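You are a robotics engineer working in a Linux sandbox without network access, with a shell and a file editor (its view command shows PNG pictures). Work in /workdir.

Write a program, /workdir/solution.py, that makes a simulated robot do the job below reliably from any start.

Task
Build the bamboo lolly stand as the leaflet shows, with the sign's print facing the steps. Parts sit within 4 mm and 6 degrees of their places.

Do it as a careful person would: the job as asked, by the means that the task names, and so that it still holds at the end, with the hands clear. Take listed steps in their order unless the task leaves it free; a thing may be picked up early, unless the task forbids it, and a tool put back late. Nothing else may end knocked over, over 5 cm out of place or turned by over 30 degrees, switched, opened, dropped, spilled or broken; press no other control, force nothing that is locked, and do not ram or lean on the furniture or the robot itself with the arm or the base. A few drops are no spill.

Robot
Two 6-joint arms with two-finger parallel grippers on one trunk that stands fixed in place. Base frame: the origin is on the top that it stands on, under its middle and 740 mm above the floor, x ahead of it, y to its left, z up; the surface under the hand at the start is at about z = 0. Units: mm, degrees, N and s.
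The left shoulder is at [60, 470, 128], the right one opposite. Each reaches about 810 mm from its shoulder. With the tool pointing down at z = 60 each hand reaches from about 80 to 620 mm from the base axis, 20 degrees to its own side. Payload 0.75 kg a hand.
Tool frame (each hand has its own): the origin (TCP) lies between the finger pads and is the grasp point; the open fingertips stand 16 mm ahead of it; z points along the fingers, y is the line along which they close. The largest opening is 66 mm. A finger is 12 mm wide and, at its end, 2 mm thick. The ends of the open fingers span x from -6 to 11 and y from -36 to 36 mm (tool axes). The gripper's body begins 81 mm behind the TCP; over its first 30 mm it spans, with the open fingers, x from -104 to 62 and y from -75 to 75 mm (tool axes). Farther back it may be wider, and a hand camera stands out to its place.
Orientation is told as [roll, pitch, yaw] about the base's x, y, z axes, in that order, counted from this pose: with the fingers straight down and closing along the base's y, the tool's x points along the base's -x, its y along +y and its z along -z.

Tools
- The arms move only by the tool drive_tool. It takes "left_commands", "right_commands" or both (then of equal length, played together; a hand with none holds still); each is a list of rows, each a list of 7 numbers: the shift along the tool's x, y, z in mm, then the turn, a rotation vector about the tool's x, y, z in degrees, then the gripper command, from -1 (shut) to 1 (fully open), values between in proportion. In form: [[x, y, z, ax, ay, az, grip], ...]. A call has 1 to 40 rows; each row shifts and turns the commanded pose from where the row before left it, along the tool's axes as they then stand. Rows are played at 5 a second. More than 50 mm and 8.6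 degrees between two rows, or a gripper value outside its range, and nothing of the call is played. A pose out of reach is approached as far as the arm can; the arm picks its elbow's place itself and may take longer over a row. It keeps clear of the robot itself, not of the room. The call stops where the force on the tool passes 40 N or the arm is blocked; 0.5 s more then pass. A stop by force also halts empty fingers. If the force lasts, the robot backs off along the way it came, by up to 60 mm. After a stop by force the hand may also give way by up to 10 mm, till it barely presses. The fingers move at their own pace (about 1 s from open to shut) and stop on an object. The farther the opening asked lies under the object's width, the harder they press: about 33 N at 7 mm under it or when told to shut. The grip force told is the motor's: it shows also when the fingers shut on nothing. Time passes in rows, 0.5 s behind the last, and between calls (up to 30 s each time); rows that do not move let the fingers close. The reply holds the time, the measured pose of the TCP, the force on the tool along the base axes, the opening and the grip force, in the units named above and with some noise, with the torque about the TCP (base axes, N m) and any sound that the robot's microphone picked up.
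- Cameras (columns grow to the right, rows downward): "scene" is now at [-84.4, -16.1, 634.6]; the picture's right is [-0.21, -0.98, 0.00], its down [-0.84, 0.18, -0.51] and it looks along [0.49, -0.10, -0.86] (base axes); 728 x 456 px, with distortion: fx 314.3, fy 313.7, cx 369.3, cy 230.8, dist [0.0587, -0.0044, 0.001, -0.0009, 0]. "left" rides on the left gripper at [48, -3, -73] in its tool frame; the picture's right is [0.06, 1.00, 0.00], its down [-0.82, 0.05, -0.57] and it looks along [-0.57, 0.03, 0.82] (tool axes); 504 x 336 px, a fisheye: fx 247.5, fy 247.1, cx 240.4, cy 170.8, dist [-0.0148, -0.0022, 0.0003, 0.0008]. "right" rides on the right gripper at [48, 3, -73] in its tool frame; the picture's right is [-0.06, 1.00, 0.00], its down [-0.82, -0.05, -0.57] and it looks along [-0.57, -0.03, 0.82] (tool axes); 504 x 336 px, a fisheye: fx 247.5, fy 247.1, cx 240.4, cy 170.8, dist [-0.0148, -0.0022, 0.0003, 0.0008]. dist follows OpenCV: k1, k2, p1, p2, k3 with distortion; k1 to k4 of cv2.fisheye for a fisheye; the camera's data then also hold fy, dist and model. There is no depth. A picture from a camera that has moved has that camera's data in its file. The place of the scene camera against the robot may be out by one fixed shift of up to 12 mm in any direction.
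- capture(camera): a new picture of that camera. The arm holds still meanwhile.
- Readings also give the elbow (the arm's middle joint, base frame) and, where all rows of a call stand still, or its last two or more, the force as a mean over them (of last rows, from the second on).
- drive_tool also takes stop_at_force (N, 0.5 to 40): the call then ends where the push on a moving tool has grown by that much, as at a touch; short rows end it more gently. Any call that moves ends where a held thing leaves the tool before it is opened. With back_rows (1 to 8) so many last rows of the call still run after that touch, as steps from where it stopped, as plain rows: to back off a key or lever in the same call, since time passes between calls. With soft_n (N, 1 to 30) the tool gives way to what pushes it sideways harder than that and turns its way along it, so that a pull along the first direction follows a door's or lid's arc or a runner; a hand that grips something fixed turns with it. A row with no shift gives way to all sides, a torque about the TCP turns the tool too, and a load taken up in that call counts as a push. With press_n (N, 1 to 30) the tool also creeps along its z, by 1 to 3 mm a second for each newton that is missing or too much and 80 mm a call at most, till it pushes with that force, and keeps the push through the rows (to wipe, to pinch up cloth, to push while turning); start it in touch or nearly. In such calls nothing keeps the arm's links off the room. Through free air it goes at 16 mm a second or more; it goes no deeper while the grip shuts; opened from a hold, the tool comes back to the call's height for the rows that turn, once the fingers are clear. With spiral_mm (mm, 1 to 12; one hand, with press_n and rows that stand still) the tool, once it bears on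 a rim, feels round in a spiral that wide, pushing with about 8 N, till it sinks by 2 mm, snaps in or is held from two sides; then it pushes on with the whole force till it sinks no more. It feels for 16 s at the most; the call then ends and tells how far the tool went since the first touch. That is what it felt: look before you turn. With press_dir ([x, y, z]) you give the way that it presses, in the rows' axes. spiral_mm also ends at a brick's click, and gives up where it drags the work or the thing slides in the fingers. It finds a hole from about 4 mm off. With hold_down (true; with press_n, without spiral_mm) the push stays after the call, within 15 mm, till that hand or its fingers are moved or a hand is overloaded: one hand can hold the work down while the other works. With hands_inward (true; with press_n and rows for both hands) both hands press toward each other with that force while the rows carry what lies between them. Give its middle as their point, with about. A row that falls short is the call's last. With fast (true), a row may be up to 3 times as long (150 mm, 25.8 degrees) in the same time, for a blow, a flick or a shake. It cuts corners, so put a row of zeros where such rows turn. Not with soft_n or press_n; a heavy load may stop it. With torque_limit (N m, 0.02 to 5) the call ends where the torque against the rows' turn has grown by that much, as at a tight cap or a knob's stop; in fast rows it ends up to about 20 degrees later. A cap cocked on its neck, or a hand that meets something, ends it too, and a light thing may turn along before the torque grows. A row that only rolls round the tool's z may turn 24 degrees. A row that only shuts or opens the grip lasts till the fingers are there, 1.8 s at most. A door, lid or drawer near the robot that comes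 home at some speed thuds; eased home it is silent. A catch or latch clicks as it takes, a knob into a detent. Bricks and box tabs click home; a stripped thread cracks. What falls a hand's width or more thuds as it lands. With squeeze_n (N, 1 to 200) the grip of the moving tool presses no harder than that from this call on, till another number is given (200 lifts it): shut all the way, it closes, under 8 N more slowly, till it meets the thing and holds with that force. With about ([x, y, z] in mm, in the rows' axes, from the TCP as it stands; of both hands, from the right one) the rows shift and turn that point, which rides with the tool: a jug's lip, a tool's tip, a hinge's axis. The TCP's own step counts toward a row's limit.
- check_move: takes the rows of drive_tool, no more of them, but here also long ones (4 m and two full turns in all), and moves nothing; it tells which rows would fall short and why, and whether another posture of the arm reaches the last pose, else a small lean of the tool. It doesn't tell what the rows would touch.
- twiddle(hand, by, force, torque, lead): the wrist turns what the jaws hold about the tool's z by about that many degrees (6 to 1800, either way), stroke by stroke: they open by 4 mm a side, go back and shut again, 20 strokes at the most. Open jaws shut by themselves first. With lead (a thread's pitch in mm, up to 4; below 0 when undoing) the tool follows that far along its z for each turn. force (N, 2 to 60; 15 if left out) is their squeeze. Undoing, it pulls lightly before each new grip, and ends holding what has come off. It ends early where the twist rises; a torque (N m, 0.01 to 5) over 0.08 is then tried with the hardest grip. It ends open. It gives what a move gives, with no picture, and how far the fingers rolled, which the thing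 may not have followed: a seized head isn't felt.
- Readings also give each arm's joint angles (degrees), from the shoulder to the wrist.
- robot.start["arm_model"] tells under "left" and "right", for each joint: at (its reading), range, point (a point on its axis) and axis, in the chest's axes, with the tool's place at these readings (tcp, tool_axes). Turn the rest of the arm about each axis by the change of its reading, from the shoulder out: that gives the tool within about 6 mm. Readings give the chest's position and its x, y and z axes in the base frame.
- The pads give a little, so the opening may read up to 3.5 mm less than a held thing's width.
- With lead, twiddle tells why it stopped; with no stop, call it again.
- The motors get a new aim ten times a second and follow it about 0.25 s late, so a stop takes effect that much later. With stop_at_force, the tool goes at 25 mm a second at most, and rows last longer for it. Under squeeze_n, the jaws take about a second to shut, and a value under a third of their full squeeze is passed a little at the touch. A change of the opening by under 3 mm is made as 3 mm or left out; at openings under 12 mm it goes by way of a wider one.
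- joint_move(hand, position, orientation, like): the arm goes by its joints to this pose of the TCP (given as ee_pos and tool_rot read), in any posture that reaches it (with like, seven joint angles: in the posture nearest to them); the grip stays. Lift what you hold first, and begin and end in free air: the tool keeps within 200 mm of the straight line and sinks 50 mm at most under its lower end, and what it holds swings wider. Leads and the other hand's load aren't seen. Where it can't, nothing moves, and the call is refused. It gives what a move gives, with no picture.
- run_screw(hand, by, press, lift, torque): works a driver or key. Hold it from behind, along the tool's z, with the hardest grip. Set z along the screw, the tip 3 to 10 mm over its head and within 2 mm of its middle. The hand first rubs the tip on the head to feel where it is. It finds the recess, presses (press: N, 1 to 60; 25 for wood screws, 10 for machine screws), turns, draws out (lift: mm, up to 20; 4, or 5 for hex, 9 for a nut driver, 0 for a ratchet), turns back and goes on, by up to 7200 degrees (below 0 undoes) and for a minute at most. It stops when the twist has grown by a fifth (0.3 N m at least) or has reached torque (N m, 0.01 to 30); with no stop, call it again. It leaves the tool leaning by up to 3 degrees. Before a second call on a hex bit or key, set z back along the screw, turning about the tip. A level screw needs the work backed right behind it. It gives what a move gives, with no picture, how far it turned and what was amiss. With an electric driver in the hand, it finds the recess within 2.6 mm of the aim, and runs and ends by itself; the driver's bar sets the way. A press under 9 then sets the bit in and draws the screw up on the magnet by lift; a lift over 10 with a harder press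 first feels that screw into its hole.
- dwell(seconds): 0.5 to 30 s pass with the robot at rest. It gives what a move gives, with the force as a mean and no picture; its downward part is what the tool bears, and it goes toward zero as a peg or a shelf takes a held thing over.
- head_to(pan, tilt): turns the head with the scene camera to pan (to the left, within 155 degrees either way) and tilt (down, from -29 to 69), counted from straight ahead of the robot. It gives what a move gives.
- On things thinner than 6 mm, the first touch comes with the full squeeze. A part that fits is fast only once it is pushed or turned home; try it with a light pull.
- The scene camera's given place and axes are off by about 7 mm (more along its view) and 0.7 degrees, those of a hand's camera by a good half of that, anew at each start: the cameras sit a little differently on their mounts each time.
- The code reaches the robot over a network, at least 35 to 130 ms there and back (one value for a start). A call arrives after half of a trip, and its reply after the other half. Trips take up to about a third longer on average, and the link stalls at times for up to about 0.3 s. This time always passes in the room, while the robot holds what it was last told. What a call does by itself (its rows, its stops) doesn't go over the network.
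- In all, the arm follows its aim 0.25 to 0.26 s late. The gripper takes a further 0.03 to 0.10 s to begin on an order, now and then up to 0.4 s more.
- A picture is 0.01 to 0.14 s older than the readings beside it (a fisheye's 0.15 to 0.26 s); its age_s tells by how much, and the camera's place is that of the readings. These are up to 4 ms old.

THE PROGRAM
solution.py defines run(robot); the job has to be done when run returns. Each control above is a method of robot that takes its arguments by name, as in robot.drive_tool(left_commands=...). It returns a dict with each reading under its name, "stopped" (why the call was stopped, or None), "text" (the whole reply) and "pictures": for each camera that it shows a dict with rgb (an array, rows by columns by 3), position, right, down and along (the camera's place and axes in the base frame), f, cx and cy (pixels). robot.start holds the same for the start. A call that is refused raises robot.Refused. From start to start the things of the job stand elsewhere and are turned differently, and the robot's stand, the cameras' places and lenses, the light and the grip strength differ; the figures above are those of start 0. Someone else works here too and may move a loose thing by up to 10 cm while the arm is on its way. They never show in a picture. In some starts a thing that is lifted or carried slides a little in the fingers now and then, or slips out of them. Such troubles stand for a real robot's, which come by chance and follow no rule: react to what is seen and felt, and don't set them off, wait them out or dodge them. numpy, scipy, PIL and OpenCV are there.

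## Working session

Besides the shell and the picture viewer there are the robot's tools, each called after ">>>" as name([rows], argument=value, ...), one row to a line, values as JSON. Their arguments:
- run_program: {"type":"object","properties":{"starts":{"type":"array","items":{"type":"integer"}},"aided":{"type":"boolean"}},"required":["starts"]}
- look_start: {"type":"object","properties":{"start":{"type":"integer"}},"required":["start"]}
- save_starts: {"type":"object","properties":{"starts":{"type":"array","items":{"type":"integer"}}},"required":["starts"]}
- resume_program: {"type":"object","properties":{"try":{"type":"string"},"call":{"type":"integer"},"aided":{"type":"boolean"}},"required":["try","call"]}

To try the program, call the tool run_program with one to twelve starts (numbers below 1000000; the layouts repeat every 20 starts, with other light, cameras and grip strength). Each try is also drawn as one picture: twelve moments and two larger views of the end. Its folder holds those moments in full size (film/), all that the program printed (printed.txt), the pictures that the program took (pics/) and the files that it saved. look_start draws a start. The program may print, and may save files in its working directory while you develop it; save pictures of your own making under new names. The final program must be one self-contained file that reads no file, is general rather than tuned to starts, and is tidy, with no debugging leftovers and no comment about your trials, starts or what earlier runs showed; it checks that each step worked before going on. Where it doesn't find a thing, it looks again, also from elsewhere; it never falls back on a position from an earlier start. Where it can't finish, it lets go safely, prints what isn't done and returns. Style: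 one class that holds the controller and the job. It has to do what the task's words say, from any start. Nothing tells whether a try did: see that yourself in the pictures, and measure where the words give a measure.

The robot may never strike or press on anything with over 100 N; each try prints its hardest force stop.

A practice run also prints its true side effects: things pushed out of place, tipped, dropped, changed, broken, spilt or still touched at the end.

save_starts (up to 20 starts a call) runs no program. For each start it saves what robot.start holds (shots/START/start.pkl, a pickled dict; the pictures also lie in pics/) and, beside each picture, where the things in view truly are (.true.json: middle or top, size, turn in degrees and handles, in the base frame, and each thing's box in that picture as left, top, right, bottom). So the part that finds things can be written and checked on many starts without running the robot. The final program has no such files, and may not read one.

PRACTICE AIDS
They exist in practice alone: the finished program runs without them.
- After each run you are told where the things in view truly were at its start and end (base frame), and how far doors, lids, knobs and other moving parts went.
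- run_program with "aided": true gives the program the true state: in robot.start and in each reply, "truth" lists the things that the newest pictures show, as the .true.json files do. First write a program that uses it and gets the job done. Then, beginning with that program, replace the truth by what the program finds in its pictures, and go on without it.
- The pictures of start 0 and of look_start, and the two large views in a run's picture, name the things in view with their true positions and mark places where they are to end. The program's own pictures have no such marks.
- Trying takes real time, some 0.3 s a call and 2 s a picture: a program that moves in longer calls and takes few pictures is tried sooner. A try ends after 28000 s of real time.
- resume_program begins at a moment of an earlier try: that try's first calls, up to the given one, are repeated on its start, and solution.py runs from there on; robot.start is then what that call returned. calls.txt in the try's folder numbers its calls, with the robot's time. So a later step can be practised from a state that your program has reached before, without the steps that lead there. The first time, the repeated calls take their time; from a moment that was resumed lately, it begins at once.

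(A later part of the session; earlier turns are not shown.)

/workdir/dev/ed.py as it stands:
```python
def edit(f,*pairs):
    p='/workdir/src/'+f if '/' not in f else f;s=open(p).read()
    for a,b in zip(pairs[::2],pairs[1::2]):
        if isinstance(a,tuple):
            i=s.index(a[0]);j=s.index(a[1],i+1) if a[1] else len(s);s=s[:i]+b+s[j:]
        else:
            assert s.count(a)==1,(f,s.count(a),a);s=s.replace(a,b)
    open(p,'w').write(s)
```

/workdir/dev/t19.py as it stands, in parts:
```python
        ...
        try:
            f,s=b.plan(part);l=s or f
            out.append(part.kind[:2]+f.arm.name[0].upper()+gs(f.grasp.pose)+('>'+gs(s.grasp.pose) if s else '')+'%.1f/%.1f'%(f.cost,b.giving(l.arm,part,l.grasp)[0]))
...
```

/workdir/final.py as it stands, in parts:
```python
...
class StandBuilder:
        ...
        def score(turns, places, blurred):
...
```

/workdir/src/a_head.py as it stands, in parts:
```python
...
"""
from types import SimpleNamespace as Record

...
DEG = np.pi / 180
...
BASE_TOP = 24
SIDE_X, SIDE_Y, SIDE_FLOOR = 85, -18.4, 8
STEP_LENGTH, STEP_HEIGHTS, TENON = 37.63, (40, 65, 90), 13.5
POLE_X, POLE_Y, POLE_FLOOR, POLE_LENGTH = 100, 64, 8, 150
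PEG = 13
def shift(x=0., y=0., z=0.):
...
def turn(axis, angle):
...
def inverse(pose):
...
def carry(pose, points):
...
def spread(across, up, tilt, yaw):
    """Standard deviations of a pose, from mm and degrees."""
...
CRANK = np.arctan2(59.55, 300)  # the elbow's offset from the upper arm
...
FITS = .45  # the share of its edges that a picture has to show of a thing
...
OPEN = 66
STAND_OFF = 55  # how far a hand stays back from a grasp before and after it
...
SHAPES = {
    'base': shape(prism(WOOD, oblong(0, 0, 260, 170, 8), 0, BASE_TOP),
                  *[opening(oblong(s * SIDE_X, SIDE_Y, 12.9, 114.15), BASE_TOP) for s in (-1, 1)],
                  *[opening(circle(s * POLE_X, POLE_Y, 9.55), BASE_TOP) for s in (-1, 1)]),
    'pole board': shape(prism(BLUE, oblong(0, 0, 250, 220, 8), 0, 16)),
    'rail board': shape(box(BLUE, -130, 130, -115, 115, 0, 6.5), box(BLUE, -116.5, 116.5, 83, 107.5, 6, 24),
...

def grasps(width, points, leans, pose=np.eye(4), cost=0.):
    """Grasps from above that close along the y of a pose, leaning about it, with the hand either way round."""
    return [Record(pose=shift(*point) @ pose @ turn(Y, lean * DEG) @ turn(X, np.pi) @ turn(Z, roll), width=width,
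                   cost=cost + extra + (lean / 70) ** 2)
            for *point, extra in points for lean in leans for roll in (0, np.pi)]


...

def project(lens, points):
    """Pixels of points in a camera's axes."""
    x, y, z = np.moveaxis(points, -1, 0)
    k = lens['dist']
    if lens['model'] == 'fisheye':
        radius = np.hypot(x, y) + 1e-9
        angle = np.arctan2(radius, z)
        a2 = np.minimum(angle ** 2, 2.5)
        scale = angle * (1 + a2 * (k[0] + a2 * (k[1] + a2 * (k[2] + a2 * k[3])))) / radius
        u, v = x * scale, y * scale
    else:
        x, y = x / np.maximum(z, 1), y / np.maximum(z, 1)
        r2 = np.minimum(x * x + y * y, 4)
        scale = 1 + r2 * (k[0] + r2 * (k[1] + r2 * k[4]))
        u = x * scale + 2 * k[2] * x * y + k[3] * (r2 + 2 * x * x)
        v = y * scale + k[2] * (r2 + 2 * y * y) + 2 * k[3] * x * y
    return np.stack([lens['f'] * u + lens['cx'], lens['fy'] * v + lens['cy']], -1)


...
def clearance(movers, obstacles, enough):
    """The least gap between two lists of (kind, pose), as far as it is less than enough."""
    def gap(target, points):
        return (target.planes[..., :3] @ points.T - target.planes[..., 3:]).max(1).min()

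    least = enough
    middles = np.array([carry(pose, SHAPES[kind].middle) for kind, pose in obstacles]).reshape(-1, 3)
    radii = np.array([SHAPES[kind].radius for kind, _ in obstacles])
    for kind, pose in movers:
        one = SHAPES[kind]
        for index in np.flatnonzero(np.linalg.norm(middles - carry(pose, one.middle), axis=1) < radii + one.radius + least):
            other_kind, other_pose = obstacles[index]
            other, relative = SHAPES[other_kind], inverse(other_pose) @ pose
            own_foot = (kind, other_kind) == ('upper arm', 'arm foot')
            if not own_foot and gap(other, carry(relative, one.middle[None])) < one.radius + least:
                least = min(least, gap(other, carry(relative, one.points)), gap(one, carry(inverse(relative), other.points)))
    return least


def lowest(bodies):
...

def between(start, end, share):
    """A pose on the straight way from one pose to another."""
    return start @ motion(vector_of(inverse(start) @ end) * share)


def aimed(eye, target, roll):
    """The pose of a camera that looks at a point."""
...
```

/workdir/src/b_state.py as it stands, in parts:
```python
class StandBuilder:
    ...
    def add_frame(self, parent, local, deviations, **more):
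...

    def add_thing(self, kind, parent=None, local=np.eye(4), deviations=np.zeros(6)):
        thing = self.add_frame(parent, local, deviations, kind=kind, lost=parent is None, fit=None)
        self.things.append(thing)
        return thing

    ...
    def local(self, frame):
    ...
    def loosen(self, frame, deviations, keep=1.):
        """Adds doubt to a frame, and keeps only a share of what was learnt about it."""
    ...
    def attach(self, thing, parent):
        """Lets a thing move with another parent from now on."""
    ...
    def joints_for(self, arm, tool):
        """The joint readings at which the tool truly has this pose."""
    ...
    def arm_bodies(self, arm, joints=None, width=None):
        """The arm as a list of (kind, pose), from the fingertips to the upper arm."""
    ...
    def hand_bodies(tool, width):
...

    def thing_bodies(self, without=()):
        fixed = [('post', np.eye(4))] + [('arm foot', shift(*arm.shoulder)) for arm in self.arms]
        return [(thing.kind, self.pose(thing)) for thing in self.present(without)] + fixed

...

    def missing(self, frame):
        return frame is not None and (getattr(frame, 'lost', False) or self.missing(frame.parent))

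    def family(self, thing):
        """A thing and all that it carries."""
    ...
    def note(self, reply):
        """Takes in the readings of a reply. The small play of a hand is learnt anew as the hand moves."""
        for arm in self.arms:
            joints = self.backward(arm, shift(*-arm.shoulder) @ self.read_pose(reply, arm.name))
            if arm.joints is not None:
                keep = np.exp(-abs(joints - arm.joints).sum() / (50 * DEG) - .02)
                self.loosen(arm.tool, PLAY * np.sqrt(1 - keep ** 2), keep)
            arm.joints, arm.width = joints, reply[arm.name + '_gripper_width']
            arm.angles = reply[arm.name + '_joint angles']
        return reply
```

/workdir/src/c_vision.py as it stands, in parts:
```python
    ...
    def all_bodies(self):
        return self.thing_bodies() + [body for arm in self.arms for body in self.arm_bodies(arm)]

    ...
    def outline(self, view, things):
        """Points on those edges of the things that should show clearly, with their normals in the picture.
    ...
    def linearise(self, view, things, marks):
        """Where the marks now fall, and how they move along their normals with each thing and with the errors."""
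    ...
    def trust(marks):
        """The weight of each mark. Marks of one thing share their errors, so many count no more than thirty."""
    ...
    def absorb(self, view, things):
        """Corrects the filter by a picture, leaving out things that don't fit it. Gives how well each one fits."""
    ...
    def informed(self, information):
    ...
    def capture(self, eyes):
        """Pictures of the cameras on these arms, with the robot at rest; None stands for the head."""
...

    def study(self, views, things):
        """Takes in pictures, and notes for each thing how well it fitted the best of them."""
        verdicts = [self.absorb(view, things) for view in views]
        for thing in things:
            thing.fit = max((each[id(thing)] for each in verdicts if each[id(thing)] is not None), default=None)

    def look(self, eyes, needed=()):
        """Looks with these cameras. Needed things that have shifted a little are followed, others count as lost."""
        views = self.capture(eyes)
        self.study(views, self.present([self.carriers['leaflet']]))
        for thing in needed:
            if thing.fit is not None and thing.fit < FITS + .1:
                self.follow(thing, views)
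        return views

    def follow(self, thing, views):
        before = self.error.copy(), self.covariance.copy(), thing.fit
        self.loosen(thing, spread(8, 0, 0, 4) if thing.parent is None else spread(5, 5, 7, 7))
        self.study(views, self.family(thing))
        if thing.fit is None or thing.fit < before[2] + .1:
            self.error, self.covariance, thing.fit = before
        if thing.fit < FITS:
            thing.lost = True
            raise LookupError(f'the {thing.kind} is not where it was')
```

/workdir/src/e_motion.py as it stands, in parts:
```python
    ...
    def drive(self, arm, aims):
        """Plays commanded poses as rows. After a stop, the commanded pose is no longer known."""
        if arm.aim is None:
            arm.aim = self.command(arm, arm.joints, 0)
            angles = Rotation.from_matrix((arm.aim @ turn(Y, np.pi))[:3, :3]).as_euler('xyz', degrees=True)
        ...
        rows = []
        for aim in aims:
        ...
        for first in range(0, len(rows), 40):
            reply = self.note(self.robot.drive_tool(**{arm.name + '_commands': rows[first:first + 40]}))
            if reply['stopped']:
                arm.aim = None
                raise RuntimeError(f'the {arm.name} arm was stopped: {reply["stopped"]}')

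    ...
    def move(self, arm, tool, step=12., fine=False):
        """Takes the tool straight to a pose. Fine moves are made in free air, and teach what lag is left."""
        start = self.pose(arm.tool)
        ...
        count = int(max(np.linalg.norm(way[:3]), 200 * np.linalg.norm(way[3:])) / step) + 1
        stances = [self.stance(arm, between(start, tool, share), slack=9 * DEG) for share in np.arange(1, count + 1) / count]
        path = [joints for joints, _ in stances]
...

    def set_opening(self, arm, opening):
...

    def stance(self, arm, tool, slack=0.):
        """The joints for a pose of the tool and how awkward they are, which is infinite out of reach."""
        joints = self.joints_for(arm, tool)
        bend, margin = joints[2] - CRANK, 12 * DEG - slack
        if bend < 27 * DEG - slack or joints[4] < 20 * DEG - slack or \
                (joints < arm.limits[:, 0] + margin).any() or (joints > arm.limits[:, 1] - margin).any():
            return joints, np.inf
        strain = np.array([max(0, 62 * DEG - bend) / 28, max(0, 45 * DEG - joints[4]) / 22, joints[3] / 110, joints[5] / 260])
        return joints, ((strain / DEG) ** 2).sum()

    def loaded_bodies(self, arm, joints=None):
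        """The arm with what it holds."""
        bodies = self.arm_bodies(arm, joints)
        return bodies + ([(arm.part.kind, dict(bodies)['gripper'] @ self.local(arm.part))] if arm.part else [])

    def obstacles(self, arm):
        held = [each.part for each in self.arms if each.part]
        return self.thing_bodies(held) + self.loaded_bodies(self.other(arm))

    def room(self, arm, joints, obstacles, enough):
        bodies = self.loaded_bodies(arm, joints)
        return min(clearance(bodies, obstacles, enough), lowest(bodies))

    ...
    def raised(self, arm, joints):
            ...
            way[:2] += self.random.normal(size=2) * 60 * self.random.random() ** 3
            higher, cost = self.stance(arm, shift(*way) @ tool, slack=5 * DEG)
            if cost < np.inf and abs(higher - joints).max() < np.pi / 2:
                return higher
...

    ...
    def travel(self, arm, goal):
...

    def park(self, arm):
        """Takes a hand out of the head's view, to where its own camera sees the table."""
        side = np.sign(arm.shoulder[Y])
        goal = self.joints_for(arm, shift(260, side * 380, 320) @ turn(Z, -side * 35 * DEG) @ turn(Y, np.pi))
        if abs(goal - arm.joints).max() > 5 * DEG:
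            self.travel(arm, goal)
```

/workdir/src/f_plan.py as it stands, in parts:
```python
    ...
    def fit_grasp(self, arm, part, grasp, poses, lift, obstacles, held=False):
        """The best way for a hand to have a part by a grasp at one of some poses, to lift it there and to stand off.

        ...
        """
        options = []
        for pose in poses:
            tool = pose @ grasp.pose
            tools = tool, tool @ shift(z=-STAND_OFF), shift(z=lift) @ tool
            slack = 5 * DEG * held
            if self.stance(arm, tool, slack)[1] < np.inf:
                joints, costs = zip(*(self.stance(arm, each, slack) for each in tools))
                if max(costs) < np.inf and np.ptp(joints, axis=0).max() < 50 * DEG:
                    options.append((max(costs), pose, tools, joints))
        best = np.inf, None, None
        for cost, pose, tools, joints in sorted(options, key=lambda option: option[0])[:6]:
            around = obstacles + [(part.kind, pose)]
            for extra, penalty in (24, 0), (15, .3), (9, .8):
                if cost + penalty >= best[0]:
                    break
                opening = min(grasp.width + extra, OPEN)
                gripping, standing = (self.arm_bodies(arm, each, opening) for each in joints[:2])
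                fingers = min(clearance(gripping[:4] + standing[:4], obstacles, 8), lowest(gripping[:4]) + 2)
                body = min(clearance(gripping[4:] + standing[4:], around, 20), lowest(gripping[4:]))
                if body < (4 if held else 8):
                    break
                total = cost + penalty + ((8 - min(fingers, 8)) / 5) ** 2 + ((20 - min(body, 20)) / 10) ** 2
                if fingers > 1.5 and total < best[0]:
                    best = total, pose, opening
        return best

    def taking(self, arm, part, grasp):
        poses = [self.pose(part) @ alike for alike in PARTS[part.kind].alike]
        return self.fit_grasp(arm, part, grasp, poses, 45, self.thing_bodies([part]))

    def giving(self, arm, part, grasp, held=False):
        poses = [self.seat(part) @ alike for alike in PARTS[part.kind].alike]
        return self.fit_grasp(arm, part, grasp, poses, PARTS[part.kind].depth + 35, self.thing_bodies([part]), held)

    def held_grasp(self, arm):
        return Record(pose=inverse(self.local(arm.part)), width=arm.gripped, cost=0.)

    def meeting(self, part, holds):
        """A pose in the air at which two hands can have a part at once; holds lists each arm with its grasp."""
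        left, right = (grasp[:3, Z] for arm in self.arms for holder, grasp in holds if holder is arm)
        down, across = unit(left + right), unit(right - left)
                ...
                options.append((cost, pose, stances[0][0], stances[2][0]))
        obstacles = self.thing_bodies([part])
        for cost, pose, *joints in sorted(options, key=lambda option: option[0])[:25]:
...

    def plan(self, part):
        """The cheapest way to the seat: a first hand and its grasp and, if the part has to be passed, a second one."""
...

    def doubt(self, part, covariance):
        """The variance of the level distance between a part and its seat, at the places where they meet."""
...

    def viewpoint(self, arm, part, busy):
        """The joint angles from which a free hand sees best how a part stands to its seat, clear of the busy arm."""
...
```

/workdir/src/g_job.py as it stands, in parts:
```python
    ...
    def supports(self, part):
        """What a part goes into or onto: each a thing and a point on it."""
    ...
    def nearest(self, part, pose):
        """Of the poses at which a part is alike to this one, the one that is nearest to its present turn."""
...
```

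```bash
cd /workdir; cp -r src dev/src_ctx3; cd dev; python3 - <<'E'
from ed import edit
edit('a_head.py',
("def grasps(width","def project("),'''def grasps(width, points, leans, pose=np.eye(4), cost=0., backs=(0,)):
    """Grasps that come down the z of a pose and close along its y, leaning about it, with the hand either way round.

    Each point comes with a cost of its own. Backs tell how far the hand stays short of it, to spare what lies below.
    """
    return [Record(pose=shift(*point) @ pose @ turn(Y, lean * DEG) @ turn(X, np.pi) @ turn(Z, roll) @ shift(-back / 4, 0, -back),
                   width=width, cost=cost + extra + (lean / 70) ** 2 + back / 15)
            for *point, extra in points for lean in leans for roll in (0, np.pi) for back in backs]


def flat_grasps(width, points, pose):
    """Grasps with the very fingertips, for a part that lies on one face or the other."""
    return [grasp for face in (0, np.pi) for grasp in grasps(width, points, LEANS[2:-2], pose @ turn(Y, face), 1, (8, 11, 13))]


# For each kind of part: how deep it goes in, how far off it may be before that, the turns that leave it alike,
# the ways in which it may rest, and its grasps.
LEANS = range(-60, 61, 15)
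HALF_TURN = turn(Z, np.pi)
PARTS = {
    'side': Record(
        depth=BASE_TOP - SIDE_FLOOR, leeway=1.2, alike=[np.eye(4)], rests=[turn(Y, angle * DEG) for angle in (0, 90, -90)],
        grasps=grasps(11.7, [(0, 8, 52, 0), (0, 37, 70, .3), (0, -6, 52, .3), (0, 40, 52, .5)], LEANS, turn(Z, np.pi / 2))
        + grasps(11.7, [(0, -30, 22, .2), (0, 36, 30, 0)], range(-105, 106, 30), turn(Z, np.pi / 2) @ turn(Y, np.pi), 1)
        + flat_grasps(STEP_LENGTH, [(0, STEP_LENGTH, 83, 0)], turn(Y, np.pi / 2))
        + flat_grasps(53.3, [(0, -STEP_LENGTH, 26.6, 0)], turn(X, np.pi / 2) @ turn(Y, np.pi / 2))),
    'rail': Record(
        depth=TENON, leeway=1.5, alike=[np.eye(4), HALF_TURN], rests=[turn(X, angle * DEG) for angle in (0, 90, 180)],
        grasps=grasps(32, [(x, 0, 4.3, (x / 40) ** 2) for x in (0, -25, 25, -50, 50)], LEANS, cost=-.3, backs=(5, 9.5, 13.5))
        + grasps(8.6, [(x, -3, 4.3, abs(x) / 50) for x in (0, -50, 50)], LEANS[::2], turn(X, np.pi / 2), 1.5)),
    'pole': Record(
        depth=BASE_TOP - POLE_FLOOR, leeway=1.2, alike=[turn(Z, angle * DEG) for angle in range(0, 360, 20)],
        rests=[np.eye(4), turn(Y, np.pi / 2)],
        grasps=grasps(17.8, [(0, 0, 135, .2), (0, 0, 110, 0), (0, 0, 80, .1), (0, 0, 40, .6)], range(15, 121, 15), backs=(0, 9.5))),
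    'sign': Record(
        depth=PEG, leeway=1, alike=[np.eye(4)], rests=[turn(X, angle * DEG) for angle in (0, 90, -90, 180)],
        grasps=grasps(11.6, [(x, 0, 40, (x / 45) ** 2) for x in (0, -30, 30, -60, 60)], LEANS)
        + grasps(11.6, [(x, 0, 20, abs(x) / 50) for x in (0, -50, 50)], LEANS[::2], turn(Y, np.pi), 1)
        + flat_grasps(59, [(x, 0, 29.5, abs(x) / 50) for x in (0, -45, 45)], turn(X, np.pi / 2))),
}


''',
"def between(",'''def middle_of(kind, pose):
    return carry(pose, SHAPES[kind].middle)


def between(''',
"middles = np.array([carry(pose, SHAPES[kind].middle) for kind, pose in obstacles]).reshape(-1, 3)","middles = np.array([middle_of(*obstacle) for obstacle in obstacles]).reshape(-1, 3)",
"np.linalg.norm(middles - carry(pose, one.middle), axis=1)","np.linalg.norm(middles - middle_of(kind, pose), axis=1)")

edit('b_state.py',
"""    def add_thing(self, kind, parent=None, local=np.eye(4), deviations=np.zeros(6)):
        thing = self.add_frame(parent, local, deviations, kind=kind, lost=parent is None, fit=None)
""","""    def add_thing(self, kind, parent=None, local=shift(z=-2000), deviations=np.zeros(6)):
        thing = self.add_frame(parent, local, deviations, kind=kind, lost=parent is None, fits=[], place=None, done=False)
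""",
("    def thing_bodies(","    def missing("),'''    def bodies(self, things):
        """These things and the robot's fixed parts, as a list of (kind, pose)."""
        fixed = [('post', np.eye(4))] + [('arm foot', shift(*arm.shoulder)) for arm in self.arms]
        return [(thing.kind, self.pose(thing)) for thing in things] + fixed

    def furniture(self, without=()):
        """What stands in the way. A lost base or board still counts where it was last seen."""
        return self.bodies(thing for thing in self.things if thing not in without and not (thing.lost and thing.kind in PARTS))

    def present(self):
        return [thing for thing in self.things if not self.missing(thing)]

    def holder(self, part):
        return next((arm for arm in self.arms if arm.part is part), None)

''',
("            arm.angles = reply",None),'''            arm.angles = reply[arm.name + '_joint angles']
        for arm in self.arms:
            if arm.part and arm.width < 4:
                part, arm.part = arm.part, None
                self.attach(part, None)
                part.lost = True
                raise LookupError(f'the {part.kind} has slipped from the fingers')

''')

edit('c_vision.py',
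"return self.thing_bodies() + [body","return self.bodies(self.present()) + [body",
("    def study(",None),'''    def study(self, views, things):
        """Takes in pictures, and notes for each thing how well it fitted those that show it."""
        things = [thing for thing in things if thing.kind != 'leaflet']
        verdicts = [self.absorb(view, things) for view in views]
        for thing in things:
            thing.fits = [each[id(thing)] for each in verdicts if each[id(thing)] is not None]

    def fit(self, thing, measure=max):
        """How well a thing and its load fitted the last pictures; None if they don't show it."""
        fits = [measure(member.fits) for member in self.family(thing) if member.fits]
        return np.mean(fits) if fits else None

    def look(self, eyes, needed=()):
        """Looks with these cameras, and makes sure that the needed things are where they are thought to be."""
        views = self.capture(eyes)
        self.study(views, self.present())
        for thing in needed:
            self.follow(thing, views)
            if thing.lost:
                raise LookupError(f'the {thing.kind} is not where it was')
        return views

    def follow(self, thing, views):
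        """A thing that fits badly is followed if it has shifted a little, and else counts as lost."""
        fit, agreement = self.fit(thing), self.fit(thing, np.mean)
        if fit is None or fit > FITS + .15:
            return
        before = self.error.copy(), self.covariance.copy()
        self.loosen(thing, spread(5, 5, 7, 7) if thing.kind in PARTS else spread(8, 0, 0, 4))
        self.study(views, self.family(thing))
        if (self.fit(thing) or 0) < FITS + .15 or self.fit(thing, np.mean) < agreement + .1:
            self.error, self.covariance = before
            thing.lost = fit < FITS

''')

edit('e_motion.py',
"""            reply = self.note(self.robot.drive_tool(**{arm.name + '_commands': rows[first:first + 40]}))
            if reply['stopped']:
                arm.aim = None
                raise""","""            aim, arm.aim = arm.aim, None
            reply = self.robot.drive_tool(**{arm.name + '_commands': rows[first:first + 40]})
            if not reply['stopped']:
                arm.aim = aim
            self.note(reply)
            if reply['stopped']:
                raise""",
"slack=9 * DEG) for share","slack=1) for share",
"slack=5 * DEG)\n","slack=.5)\n",
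("    def stance(","    def room("),'''    def stance(self, arm, tool, slack=0.):
        """The joints for a pose of the tool and how awkward they are, which is infinite out of reach.

        Plans keep a reserve to the arm's bounds; a slack of 1 uses it up.
        """
        joints = self.joints_for(arm, tool)
        bend, wrist = (joints[2] - CRANK) / DEG, joints[4] / DEG
        margin = min((joints - arm.limits[:, 0]).min(), (arm.limits[:, 1] - joints).min()) / DEG
        if bend < 27 - 9 * slack or wrist < 20 - 9 * slack or margin < 8 - 6 * slack:
            return joints, np.inf
        strain = np.maximum([(62 - bend) / 28, (45 - wrist) / 22, (16 - margin) / 8, *(abs(joints[3::2]) / DEG / [110, 260])], 0)
        return joints, strain @ strain

    def loaded_bodies(self, arm, joints=None):
        """The arm with what it holds."""
        bodies = self.arm_bodies(arm, joints, max(arm.width, arm.opening))
        return bodies + ([(arm.part.kind, dict(bodies)['gripper'] @ self.local(arm.part))] if arm.part else [])

    def obstacles(self, arm):
        return self.furniture([each.part for each in self.arms if each.part]) + self.loaded_bodies(self.other(arm))

''',
("    def park(",None),'''    def park(self, arm):
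        """Takes a hand out of the head's view, to where its own camera sees the table."""
        side = np.sign(arm.shoulder[Y])
        goal = self.joints_for(arm, shift(260, side * 380, 320) @ turn(Z, -side * 35 * DEG) @ turn(Y, np.pi))
        if abs(goal - arm.joints).max() > 5 * DEG:
            self.travel(arm, goal)
        if not arm.part and arm.opening < OPEN:
            self.set_opening(arm, OPEN)

    def withdraw(self, arm):
        """Takes a hand out of a tight spot: upwards with what it holds, or else back along its loosened fingers."""
        if self.room(arm, None, self.obstacles(arm), 25) >= 25:
            return
        if not arm.part and arm.opening < arm.width - 3:
            self.set_opening(arm, arm.width + 12)
        tool = self.pose(arm.tool)
        ways = [shift(z=45) @ tool] if arm.part else [tool @ shift(z=-STAND_OFF), tool @ shift(z=-25), shift(z=30) @ tool]
        for way in ways:
            if self.stance(arm, way, slack=.9)[1] < np.inf:
                return self.move(arm, way, step=7)

''')

edit('f_plan.py',
("        options = []\n        for pose in poses:","    def meeting("),'''        options = []
        for pose in poses:
            tool = pose @ grasp.pose
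            tools = tool, tool @ shift(z=-STAND_OFF), shift(z=lift) @ tool
            if tool[2, 2] < .3 and self.stance(arm, tool, held / 2)[1] < np.inf:
                joints, costs = zip(*(self.stance(arm, each, held / 2) for each in tools))
                if max(costs) < np.inf and np.ptp(joints, axis=0).max() < 50 * DEG:
                    options.append((max(costs), pose, joints))
        best = np.inf, None, None
        for cost, pose, joints in sorted(options, key=lambda option: option[0])[:8]:
            around = obstacles + [(part.kind, pose)]
            for extra, penalty in (24, 0), (15, .3), (9, .8):
                if cost + penalty >= best[0]:
                    break
                opening = min(grasp.width + extra, OPEN)
                gripping, standing = (self.arm_bodies(arm, each, opening) for each in joints[:2])
                if lowest(gripping[:4]) < 0:
                    break
                if clearance(gripping[:4], around, .5) < .5:
                    continue
                body = min(clearance(gripping[4:] + standing[4:], around, 20), lowest(gripping[4:]))
                if body < (4 if held else 8):
                    break
                beside = clearance([(kind, shift(z=6) @ finger) for kind, finger in gripping[:4]] + standing[:4], obstacles, 8)
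                total = cost + penalty + ((8 - beside) / 4) ** 2 + ((20 - body) / 10) ** 2
                if beside > 1 and total < best[0]:
                    best = total, pose, opening
        return best

    def taking(self, arm, part, grasp):
        pose = self.pose(part)
        if part.kind == 'pole':
            pose = pose @ turn(Z, np.arctan2(pose[2, Y], pose[2, X]))
        return self.fit_grasp(arm, part, grasp, [pose @ alike for alike in PARTS[part.kind].alike], 45, self.furniture([part]))

    def giving(self, arm, part, grasp, held=False):
        seat, kind = self.seat(part), PARTS[part.kind]
        return self.fit_grasp(arm, part, grasp, [seat @ alike for alike in kind.alike], kind.depth + 35, self.furniture([part]), held)

    def held_grasp(self, arm):
        return Record(pose=inverse(self.local(arm.part)), width=arm.width + 1, cost=0.)

''',
"obstacles = self.thing_bodies([part])","obstacles = self.furniture([part])",
("    def plan(","    def doubt("),'''    def handover(self, part, giver, taker):
        """The taker's hold with the pose at which it gets the part from the giver; None if the hands don't fit together."""
        opening, alone = min(taker.grasp.width + 24, OPEN), [(part.kind, np.eye(4))]
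        for alike in PARTS[part.kind].alike:
            one, other = giver.grasp.pose, alike @ taker.grasp.pose
            apart = [np.linalg.norm((one - other)[:3] @ [0, 0, -back, 1]) for back in (0, 110)]
            if apart[0] < 24 or apart[1] < 120 or one[:3, Z] @ other[:3, Z] < -.9:
                continue
            hand = self.hand_bodies(other, opening)
            if clearance(self.hand_bodies(one, giver.grasp.width + 14), hand, 14) >= 14 and \\
                    clearance(hand[4:], alone, 10) >= 10 and clearance(hand[:4], alone, 3) >= 3:
                meeting = self.meeting(part, [(giver.arm, one), (taker.arm, other)])
                if meeting is not None:
                    return Record(arm=taker.arm, grasp=taker.grasp, tool=other, opening=opening, meeting=meeting)
        return None

    def plan(self, part):
        """The first two holds of the cheapest way to the seat, with at most two handovers; None where there is none."""
        holder = self.holder(part)
        holds = [Record(arm=arm, grasp=grasp) for arm in self.arms for grasp in PARTS[part.kind].grasps]
        firsts = [Record(arm=holder, grasp=self.held_grasp(holder), cost=0.)] if holder else []
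        for hold in [] if holder else holds:
            cost, pose, opening = self.taking(hold.arm, part, hold.grasp)
            if cost < np.inf:
                firsts.append(Record(arm=hold.arm, grasp=hold.grasp, cost=cost + hold.grasp.cost, opening=opening,
                                     tool=inverse(self.pose(part)) @ pose @ hold.grasp.pose))

        def ending(hold):
            return hold.grasp.cost + 1.5 * self.giving(hold.arm, part, hold.grasp, hold in firsts and bool(holder))[0]

        def cheapest(some, arm, count):
            return sorted((hold for hold in some if hold.arm is arm and hold.cost < np.inf), key=lambda hold: hold.cost)[:count]

        chains, passing = [(first.cost + ending(first), [first]) for first in firsts], 8 if holder else 4
        if firsts and min(cost for cost, _ in chains) > passing:
            for hold in holds:
                hold.cost = hold.grasp.cost + ending(hold)
            for arm in self.arms:
                between_them = [hold for hold in holds if hold.arm is not arm]
                chains += [(first.cost + last.cost + passing, [first, last])
                           for first in cheapest(firsts, arm, 60) for last in cheapest(holds, self.other(arm), 80)]
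                chains += [(first.cost + middle.grasp.cost + last.cost + passing + 8, [first, middle, last])
                           for first in cheapest(firsts, arm, 6) for middle in between_them for last in cheapest(holds, arm, 12)]
        known = {}
        for cost, chain in sorted(chains, key=lambda each: each[0]):
            links = [(id(giver), id(taker)) for giver, taker in zip(chain, chain[1:])]
            for link, giver, taker in zip(links, chain, chain[1:]):
                if link not in known:
                    known[link] = self.handover(part, giver, taker)
                if not known[link]:
                    break
            else:
                if cost < np.inf:
                    return chain[0], known[links[0]] if links else None
        return None, None

''',
("    def viewpoint(",None),'''    def outlooks(self, arm, target, nearest, farthest, obstacles):
        """Joint angles from which a free hand looks at a point with room to spare, each with its cost, the easy ones first."""
        options = []
        for _ in range(700):
            azimuth, rise, distance, roll = self.random.uniform([0, nearest[1], nearest[0], -np.pi], [2 * np.pi, farthest[1], farthest[0], np.pi])
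            eye = target + distance * np.array([np.cos(azimuth) * np.cos(rise), np.sin(azimuth) * np.cos(rise), np.sin(rise)])
            joints, cost = self.stance(arm, aimed(eye, target, roll) @ turn(X, -12 * DEG) @ inverse(self.local(arm.eye)))
            if cost < 3:
                options.append((cost + abs(joints - arm.joints).sum() / 8 + max(distance - 300, 0) / 60, joints))
        return (option for option in sorted(options, key=lambda option: option[0]) if self.room(arm, option[1], obstacles, 40) >= 40)

    def viewpoint(self, arm, part, busy):
        """The joint angles from which a free hand sees best how a part stands to its seat, clear of the busy arm."""
        things = [part] + [thing for thing in self.family(self.base) if thing is not part]
        target = np.mean([carry(self.pose(support), point) for support, point in self.supports(part)], 0) + [0, 0, 25]
        options = list(islice(self.outlooks(arm, target, (170, .15), (360, 1), self.obstacles(arm) + busy), 24))
        now, view, scores = arm.joints, Record(lens=arm.lens, arm=arm, frame=arm.eye), []
        for cost, joints in options:
            arm.joints = joints
            marks = self.outline(view, things)
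            information = 0 * self.covariance
            if len(marks.owner):
                _, marks.screws, rates = self.linearise(view, things, marks)
                information = rates.T @ (rates * self.trust(marks)[:, None] / 2)
            scores.append((self.doubt(part, self.informed(information)) * (1 + cost / 8), joints))
        arm.joints = now
        return min(scores, key=lambda score: score[0], default=(0, None))[1]
''')
edit('f_plan.py',"def outlooks(self, arm, target, nearest, farthest, obstacles):","def outlooks(self, arm, target, distances, rises, obstacles):",
"self.random.uniform([0, nearest[1], nearest[0], -np.pi], [2 * np.pi, farthest[1], farthest[0], np.pi])","self.random.uniform(*zip((0, 2 * np.pi), rises, distances, (-np.pi, np.pi)))",
"(170, .15), (360, 1)","(170, 360), (.15, 1)",
"hold in firsts and bool(holder))[0]","hold.grasp is firsts[0].grasp and bool(holder))[0]")
edit('a_head.py',"from types import","from itertools import islice\nfrom types import")
E
sed -i 's/b.plan(part);l=s or f/b.plan(part);l=s or f\n            if f is None: raise RuntimeError/' t19.py
(timeout 570 python3 t19.py 0 1 2 3 4 5 6 7 8 9 > o1.txt 2>&1 & timeout 570 python3 t19.py 10 11 12 13 14 15 16 17 18 19 > o2.txt 2>&1; wait); cat o1.txt o2.txt | cut -c1-330
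```

```text
0 18s siL(0,-6,52 l30)>(0,37,70 l30)0.8/0.2 siL(0,8,52 l0)0.3/0.2 raR(0,0,9 l15)0.3/0.0 raR(-1,0,9 l0)0.1/0.1 raR(3,0,17 l0)1.8/0.1 poL(0,0,135 l45)1.0/0.4 poL(0,0,110 l15)0.0/0.0 siR(0,0,40 l15)0.2/0.0
1 23s siL(0,8,52 l0)0.4/1.0 siL(0,8,52 l15)0.1/0.3 raR(0,0,9 l15)0.4/0.7 raR(0,0,9 l15)0.3/0.5 raR(0,0,9 l15)3.9/0.4 poL(0,0,110 l15)0.0/0.1 poL(0,0,110 l15)0.0/0.0 siR(0,0,40 l30)0.2/0.5
2 15s siL(0,-6,52 l45)>(0,40,52 l15)1.3/0.0 siL(0,8,52 l15)0.1/0.1 raR(1,0,9 l0)0.1/0.0 raR(1,0,9 l0)0.1/0.0 raR(-3,0,17 l0)1.8/0.6 poL(0,0,135 l60)1.4/1.0 poL(0,0,110 l15)0.0/0.0 siR(0,0,40 l30)0.4/0.5
3 14s siL(0,8,52 l15)0.1/0.3 siL(0,8,52 l15)0.1/0.0 raR(-2,0,8 l15)0.1/0.4 raR(-1,0,9 l0)0.1/0.2 raR(-3,0,17 l0)1.8/0.1 poL(0,0,110 l45)0.8/0.2 poL(0,0,110 l15)0.0/0.1 siR(0,0,40 l0)0.1/0.1
4 21s siL(0,8,52 l0)0.4/0.2 siL(0,8,52 l15)>(0,-30,22 l135)0.2/inf raR(0,0,9 l15)0.3/0.6 raR(-3,0,8 l30)0.3/0.7 raR(-53,0,17 l0)>(-29,0,6 l45)3.3/0.3 poL(0,0,110 l15)0.0/0.0 poL(0,0,110 l15)0.0/0.0 siR(30,0,40 l30)>(-30,0,40 l30)0.9/0.2
5 16s siL(0,-6,52 l30)>(0,37,70 l30)0.7/0.2 siL(0,8,52 l0)0.3/0.6 raR(0,0,9 l15)0.3/0.1 raR(0,0,9 l15)0.2/0.0 raR(-3,0,17 l0)1.8/0.4 poL(0,0,110 l45)0.8/0.8 poL(0,0,110 l15)0.0/0.0 siR(0,0,40 l15)0.3/0.1
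6 19s siL(0,8,52 l15)0.1/0.0 siL(0,8,52 l15)0.1/0.0 raR(1,0,9 l30)0.6/1.9 raR(3,0,8 l30)0.3/0.5 raR(0,0,9 l15)3.9/0.9 poL(0,0,110 l30)0.3/0.1 poL(0,0,110 l30)0.4/0.0 siR(0,0,40 l30)0.4/0.5
7 25s siL(0,8,52 l45)0.9/0.6 siL(0,8,52 l15)0.1/0.3 raR(1,0,9 l0)0.1/0.2 raR(-1,0,9 l0)0.1/0.1 raR(-3,0,17 l0)1.8/0.0 poL(0,0,135 l60)1.4/2.0 poL(0,0,110 l45)0.8/0.3 siR(0,0,40 l0)0.1/0.0
8 30s siL(0,8,52 l15)0.1/0.1 siL(0,8,52 l15)0.1/0.0 raR(-21,0,8 l30)0.6/1.6 raR(3,0,8 l30)0.3/0.4 raR(-3,0,17 l0)1.8/1.2 poL(0,0,110 l30)0.4/0.5 poL(0,0,110 l15)0.0/0.2 siR(0,0,40 l15)0.2/0.4
9 34s siL(0,8,52 l45)1.0/1.0 siL(0,8,52 l15)0.1/0.1 raR(-1,0,9 l0)0.1/0.1 raR(0,0,9 l15)0.2/0.0 raR(0,0,9 l15)3.9/0.1 poL(0,0,135 l45)1.0/0.3 poL(0,0,110 l15)0.0/0.0 siR(0,0,40 l30)0.4/0.7
10 22s siL(0,8,52 l15)0.1/0.0 siL(0,8,52 l15)0.1/0.0 raR(-21,0,8 l30)0.6/1.9 raR(-3,0,8 l30)0.2/0.5 raR(0,0,9 l15)3.9/0.4 poL(0,0,110 l30)0.3/0.0 poL(0,0,110 l15)0.0/0.0 siR(0,0,40 l15)0.1/0.6
11 32s siR(5,37,88 l60)3.0/1.0 siL(0,8,52 l15)0.1/0.5 raR(-1,0,9 l0)0.1/0.0 raR(-1,0,9 l0)0.1/0.0 raR(-3,0,17 l0)1.8/0.0 poR(0,0,135 l60)2.7/0.5 poL(0,0,110 l30)0.3/0.1 siR(0,0,40 l15)0.2/0.3
12 20s siL(0,8,52 l0)0.3/0.3 siL(0,8,52 l0)0.5/0.0 raR(0,0,9 l15)0.3/0.1 raR(3,0,8 l30)0.3/0.3 raR(52,0,8 l15)5.4/1.3 poL(0,0,110 l15)0.0/0.0 poL(0,0,110 l15)0.0/0.0 siR(30,0,40 l30)>(-30,0,40 l30)0.8/0.2
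13 17s siL(0,8,52 l45)0.9/0.4 siL(0,8,52 l15)0.1/0.0 raR(-1,0,9 l0)0.1/0.1 raR(-1,0,9 l0)0.1/0.1 raR(-3,0,17 l0)1.8/0.1 poR(0,0,80 l45)1.4/0.5 poL(0,0,110 l30)0.3/0.0 siR(0,0,40 l0)0.1/0.1
14 19s siL(0,-6,52 l30)>(0,37,70 l30)0.9/0.3 siL(0,8,52 l15)0.1/0.1 raR(1,0,9 l0)0.1/0.0 raR(1,0,9 l0)0.1/0.0 raR(-3,0,17 l0)1.8/0.4 poL(0,0,135 l45)1.0/0.2 poL(0,0,110 l15)0.0/0.0 siR(0,0,40 l30)0.4/0.3
15 24s siL(0,-6,52 l60)1.9/1.5 siL(0,8,52 l15)0.1/0.1 raR(1,0,9 l0)0.1/0.0 raR(-1,0,9 l0)0.1/0.1 raR(-3,0,17 l0)1.8/0.6 poL(0,0,135 l60)1.4/1.2 poL(0,0,110 l30)0.3/0.0 siR(0,0,40 l30)0.3/0.4
16 18s siL(0,37,70 l0)0.5/1.5 siL(0,8,52 l0)0.4/0.2 raR(1,0,9 l0)0.1/0.1 raR(0,0,9 l15)0.3/0.0 raR(-21,0,17 l0)2.2/0.5 poL(0,0,110 l15)0.0/0.0 poL(0,0,110 l15)0.0/0.0 siR(0,0,40 l30)0.3/0.5
17 33s siL(0,37,70 l0)0.5/1.9 siL(0,8,52 l0)0.3/0.9 raR(1,0,9 l0)0.1/0.0 raR(1,0,9 l0)0.1/0.0 raR(-3,0,17 l0)1.8/0.3 poL(0,0,110 l15)0.0/0.0 poL(0,0,110 l15)0.0/0.0 siR(0,0,40 l30)0.3/0.8
18 28s siR(5,37,88 l60)3.3/0.8 siL(0,8,52 l0)0.3/0.1 raR(1,0,9 l0)0.1/0.1 raR(1,0,9 l0)0.1/0.1 raR(-3,0,17 l0)1.8/0.4 poL(0,0,135 l45)1.0/0.4 poL(0,0,110 l15)0.0/0.0 siR(0,0,40 l30)0.4/1.6
19 19s siL(0,-6,52 l60)>(0,40,52 l0)1.8/0.1 siL(0,-6,52 l30)>(0,37,70 l30)0.8/0.4 raR(-2,0,8 l15)0.1/0.0 raR(1,0,9 l0)0.1/0.0 raR(-3,0,17 l0)1.8/0.0 poL(0,0,110 l15)0.0/0.2 poL(0,0,110 l15)0.0/0.1 siR(0,0,40 l15)0.3/0.1
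```

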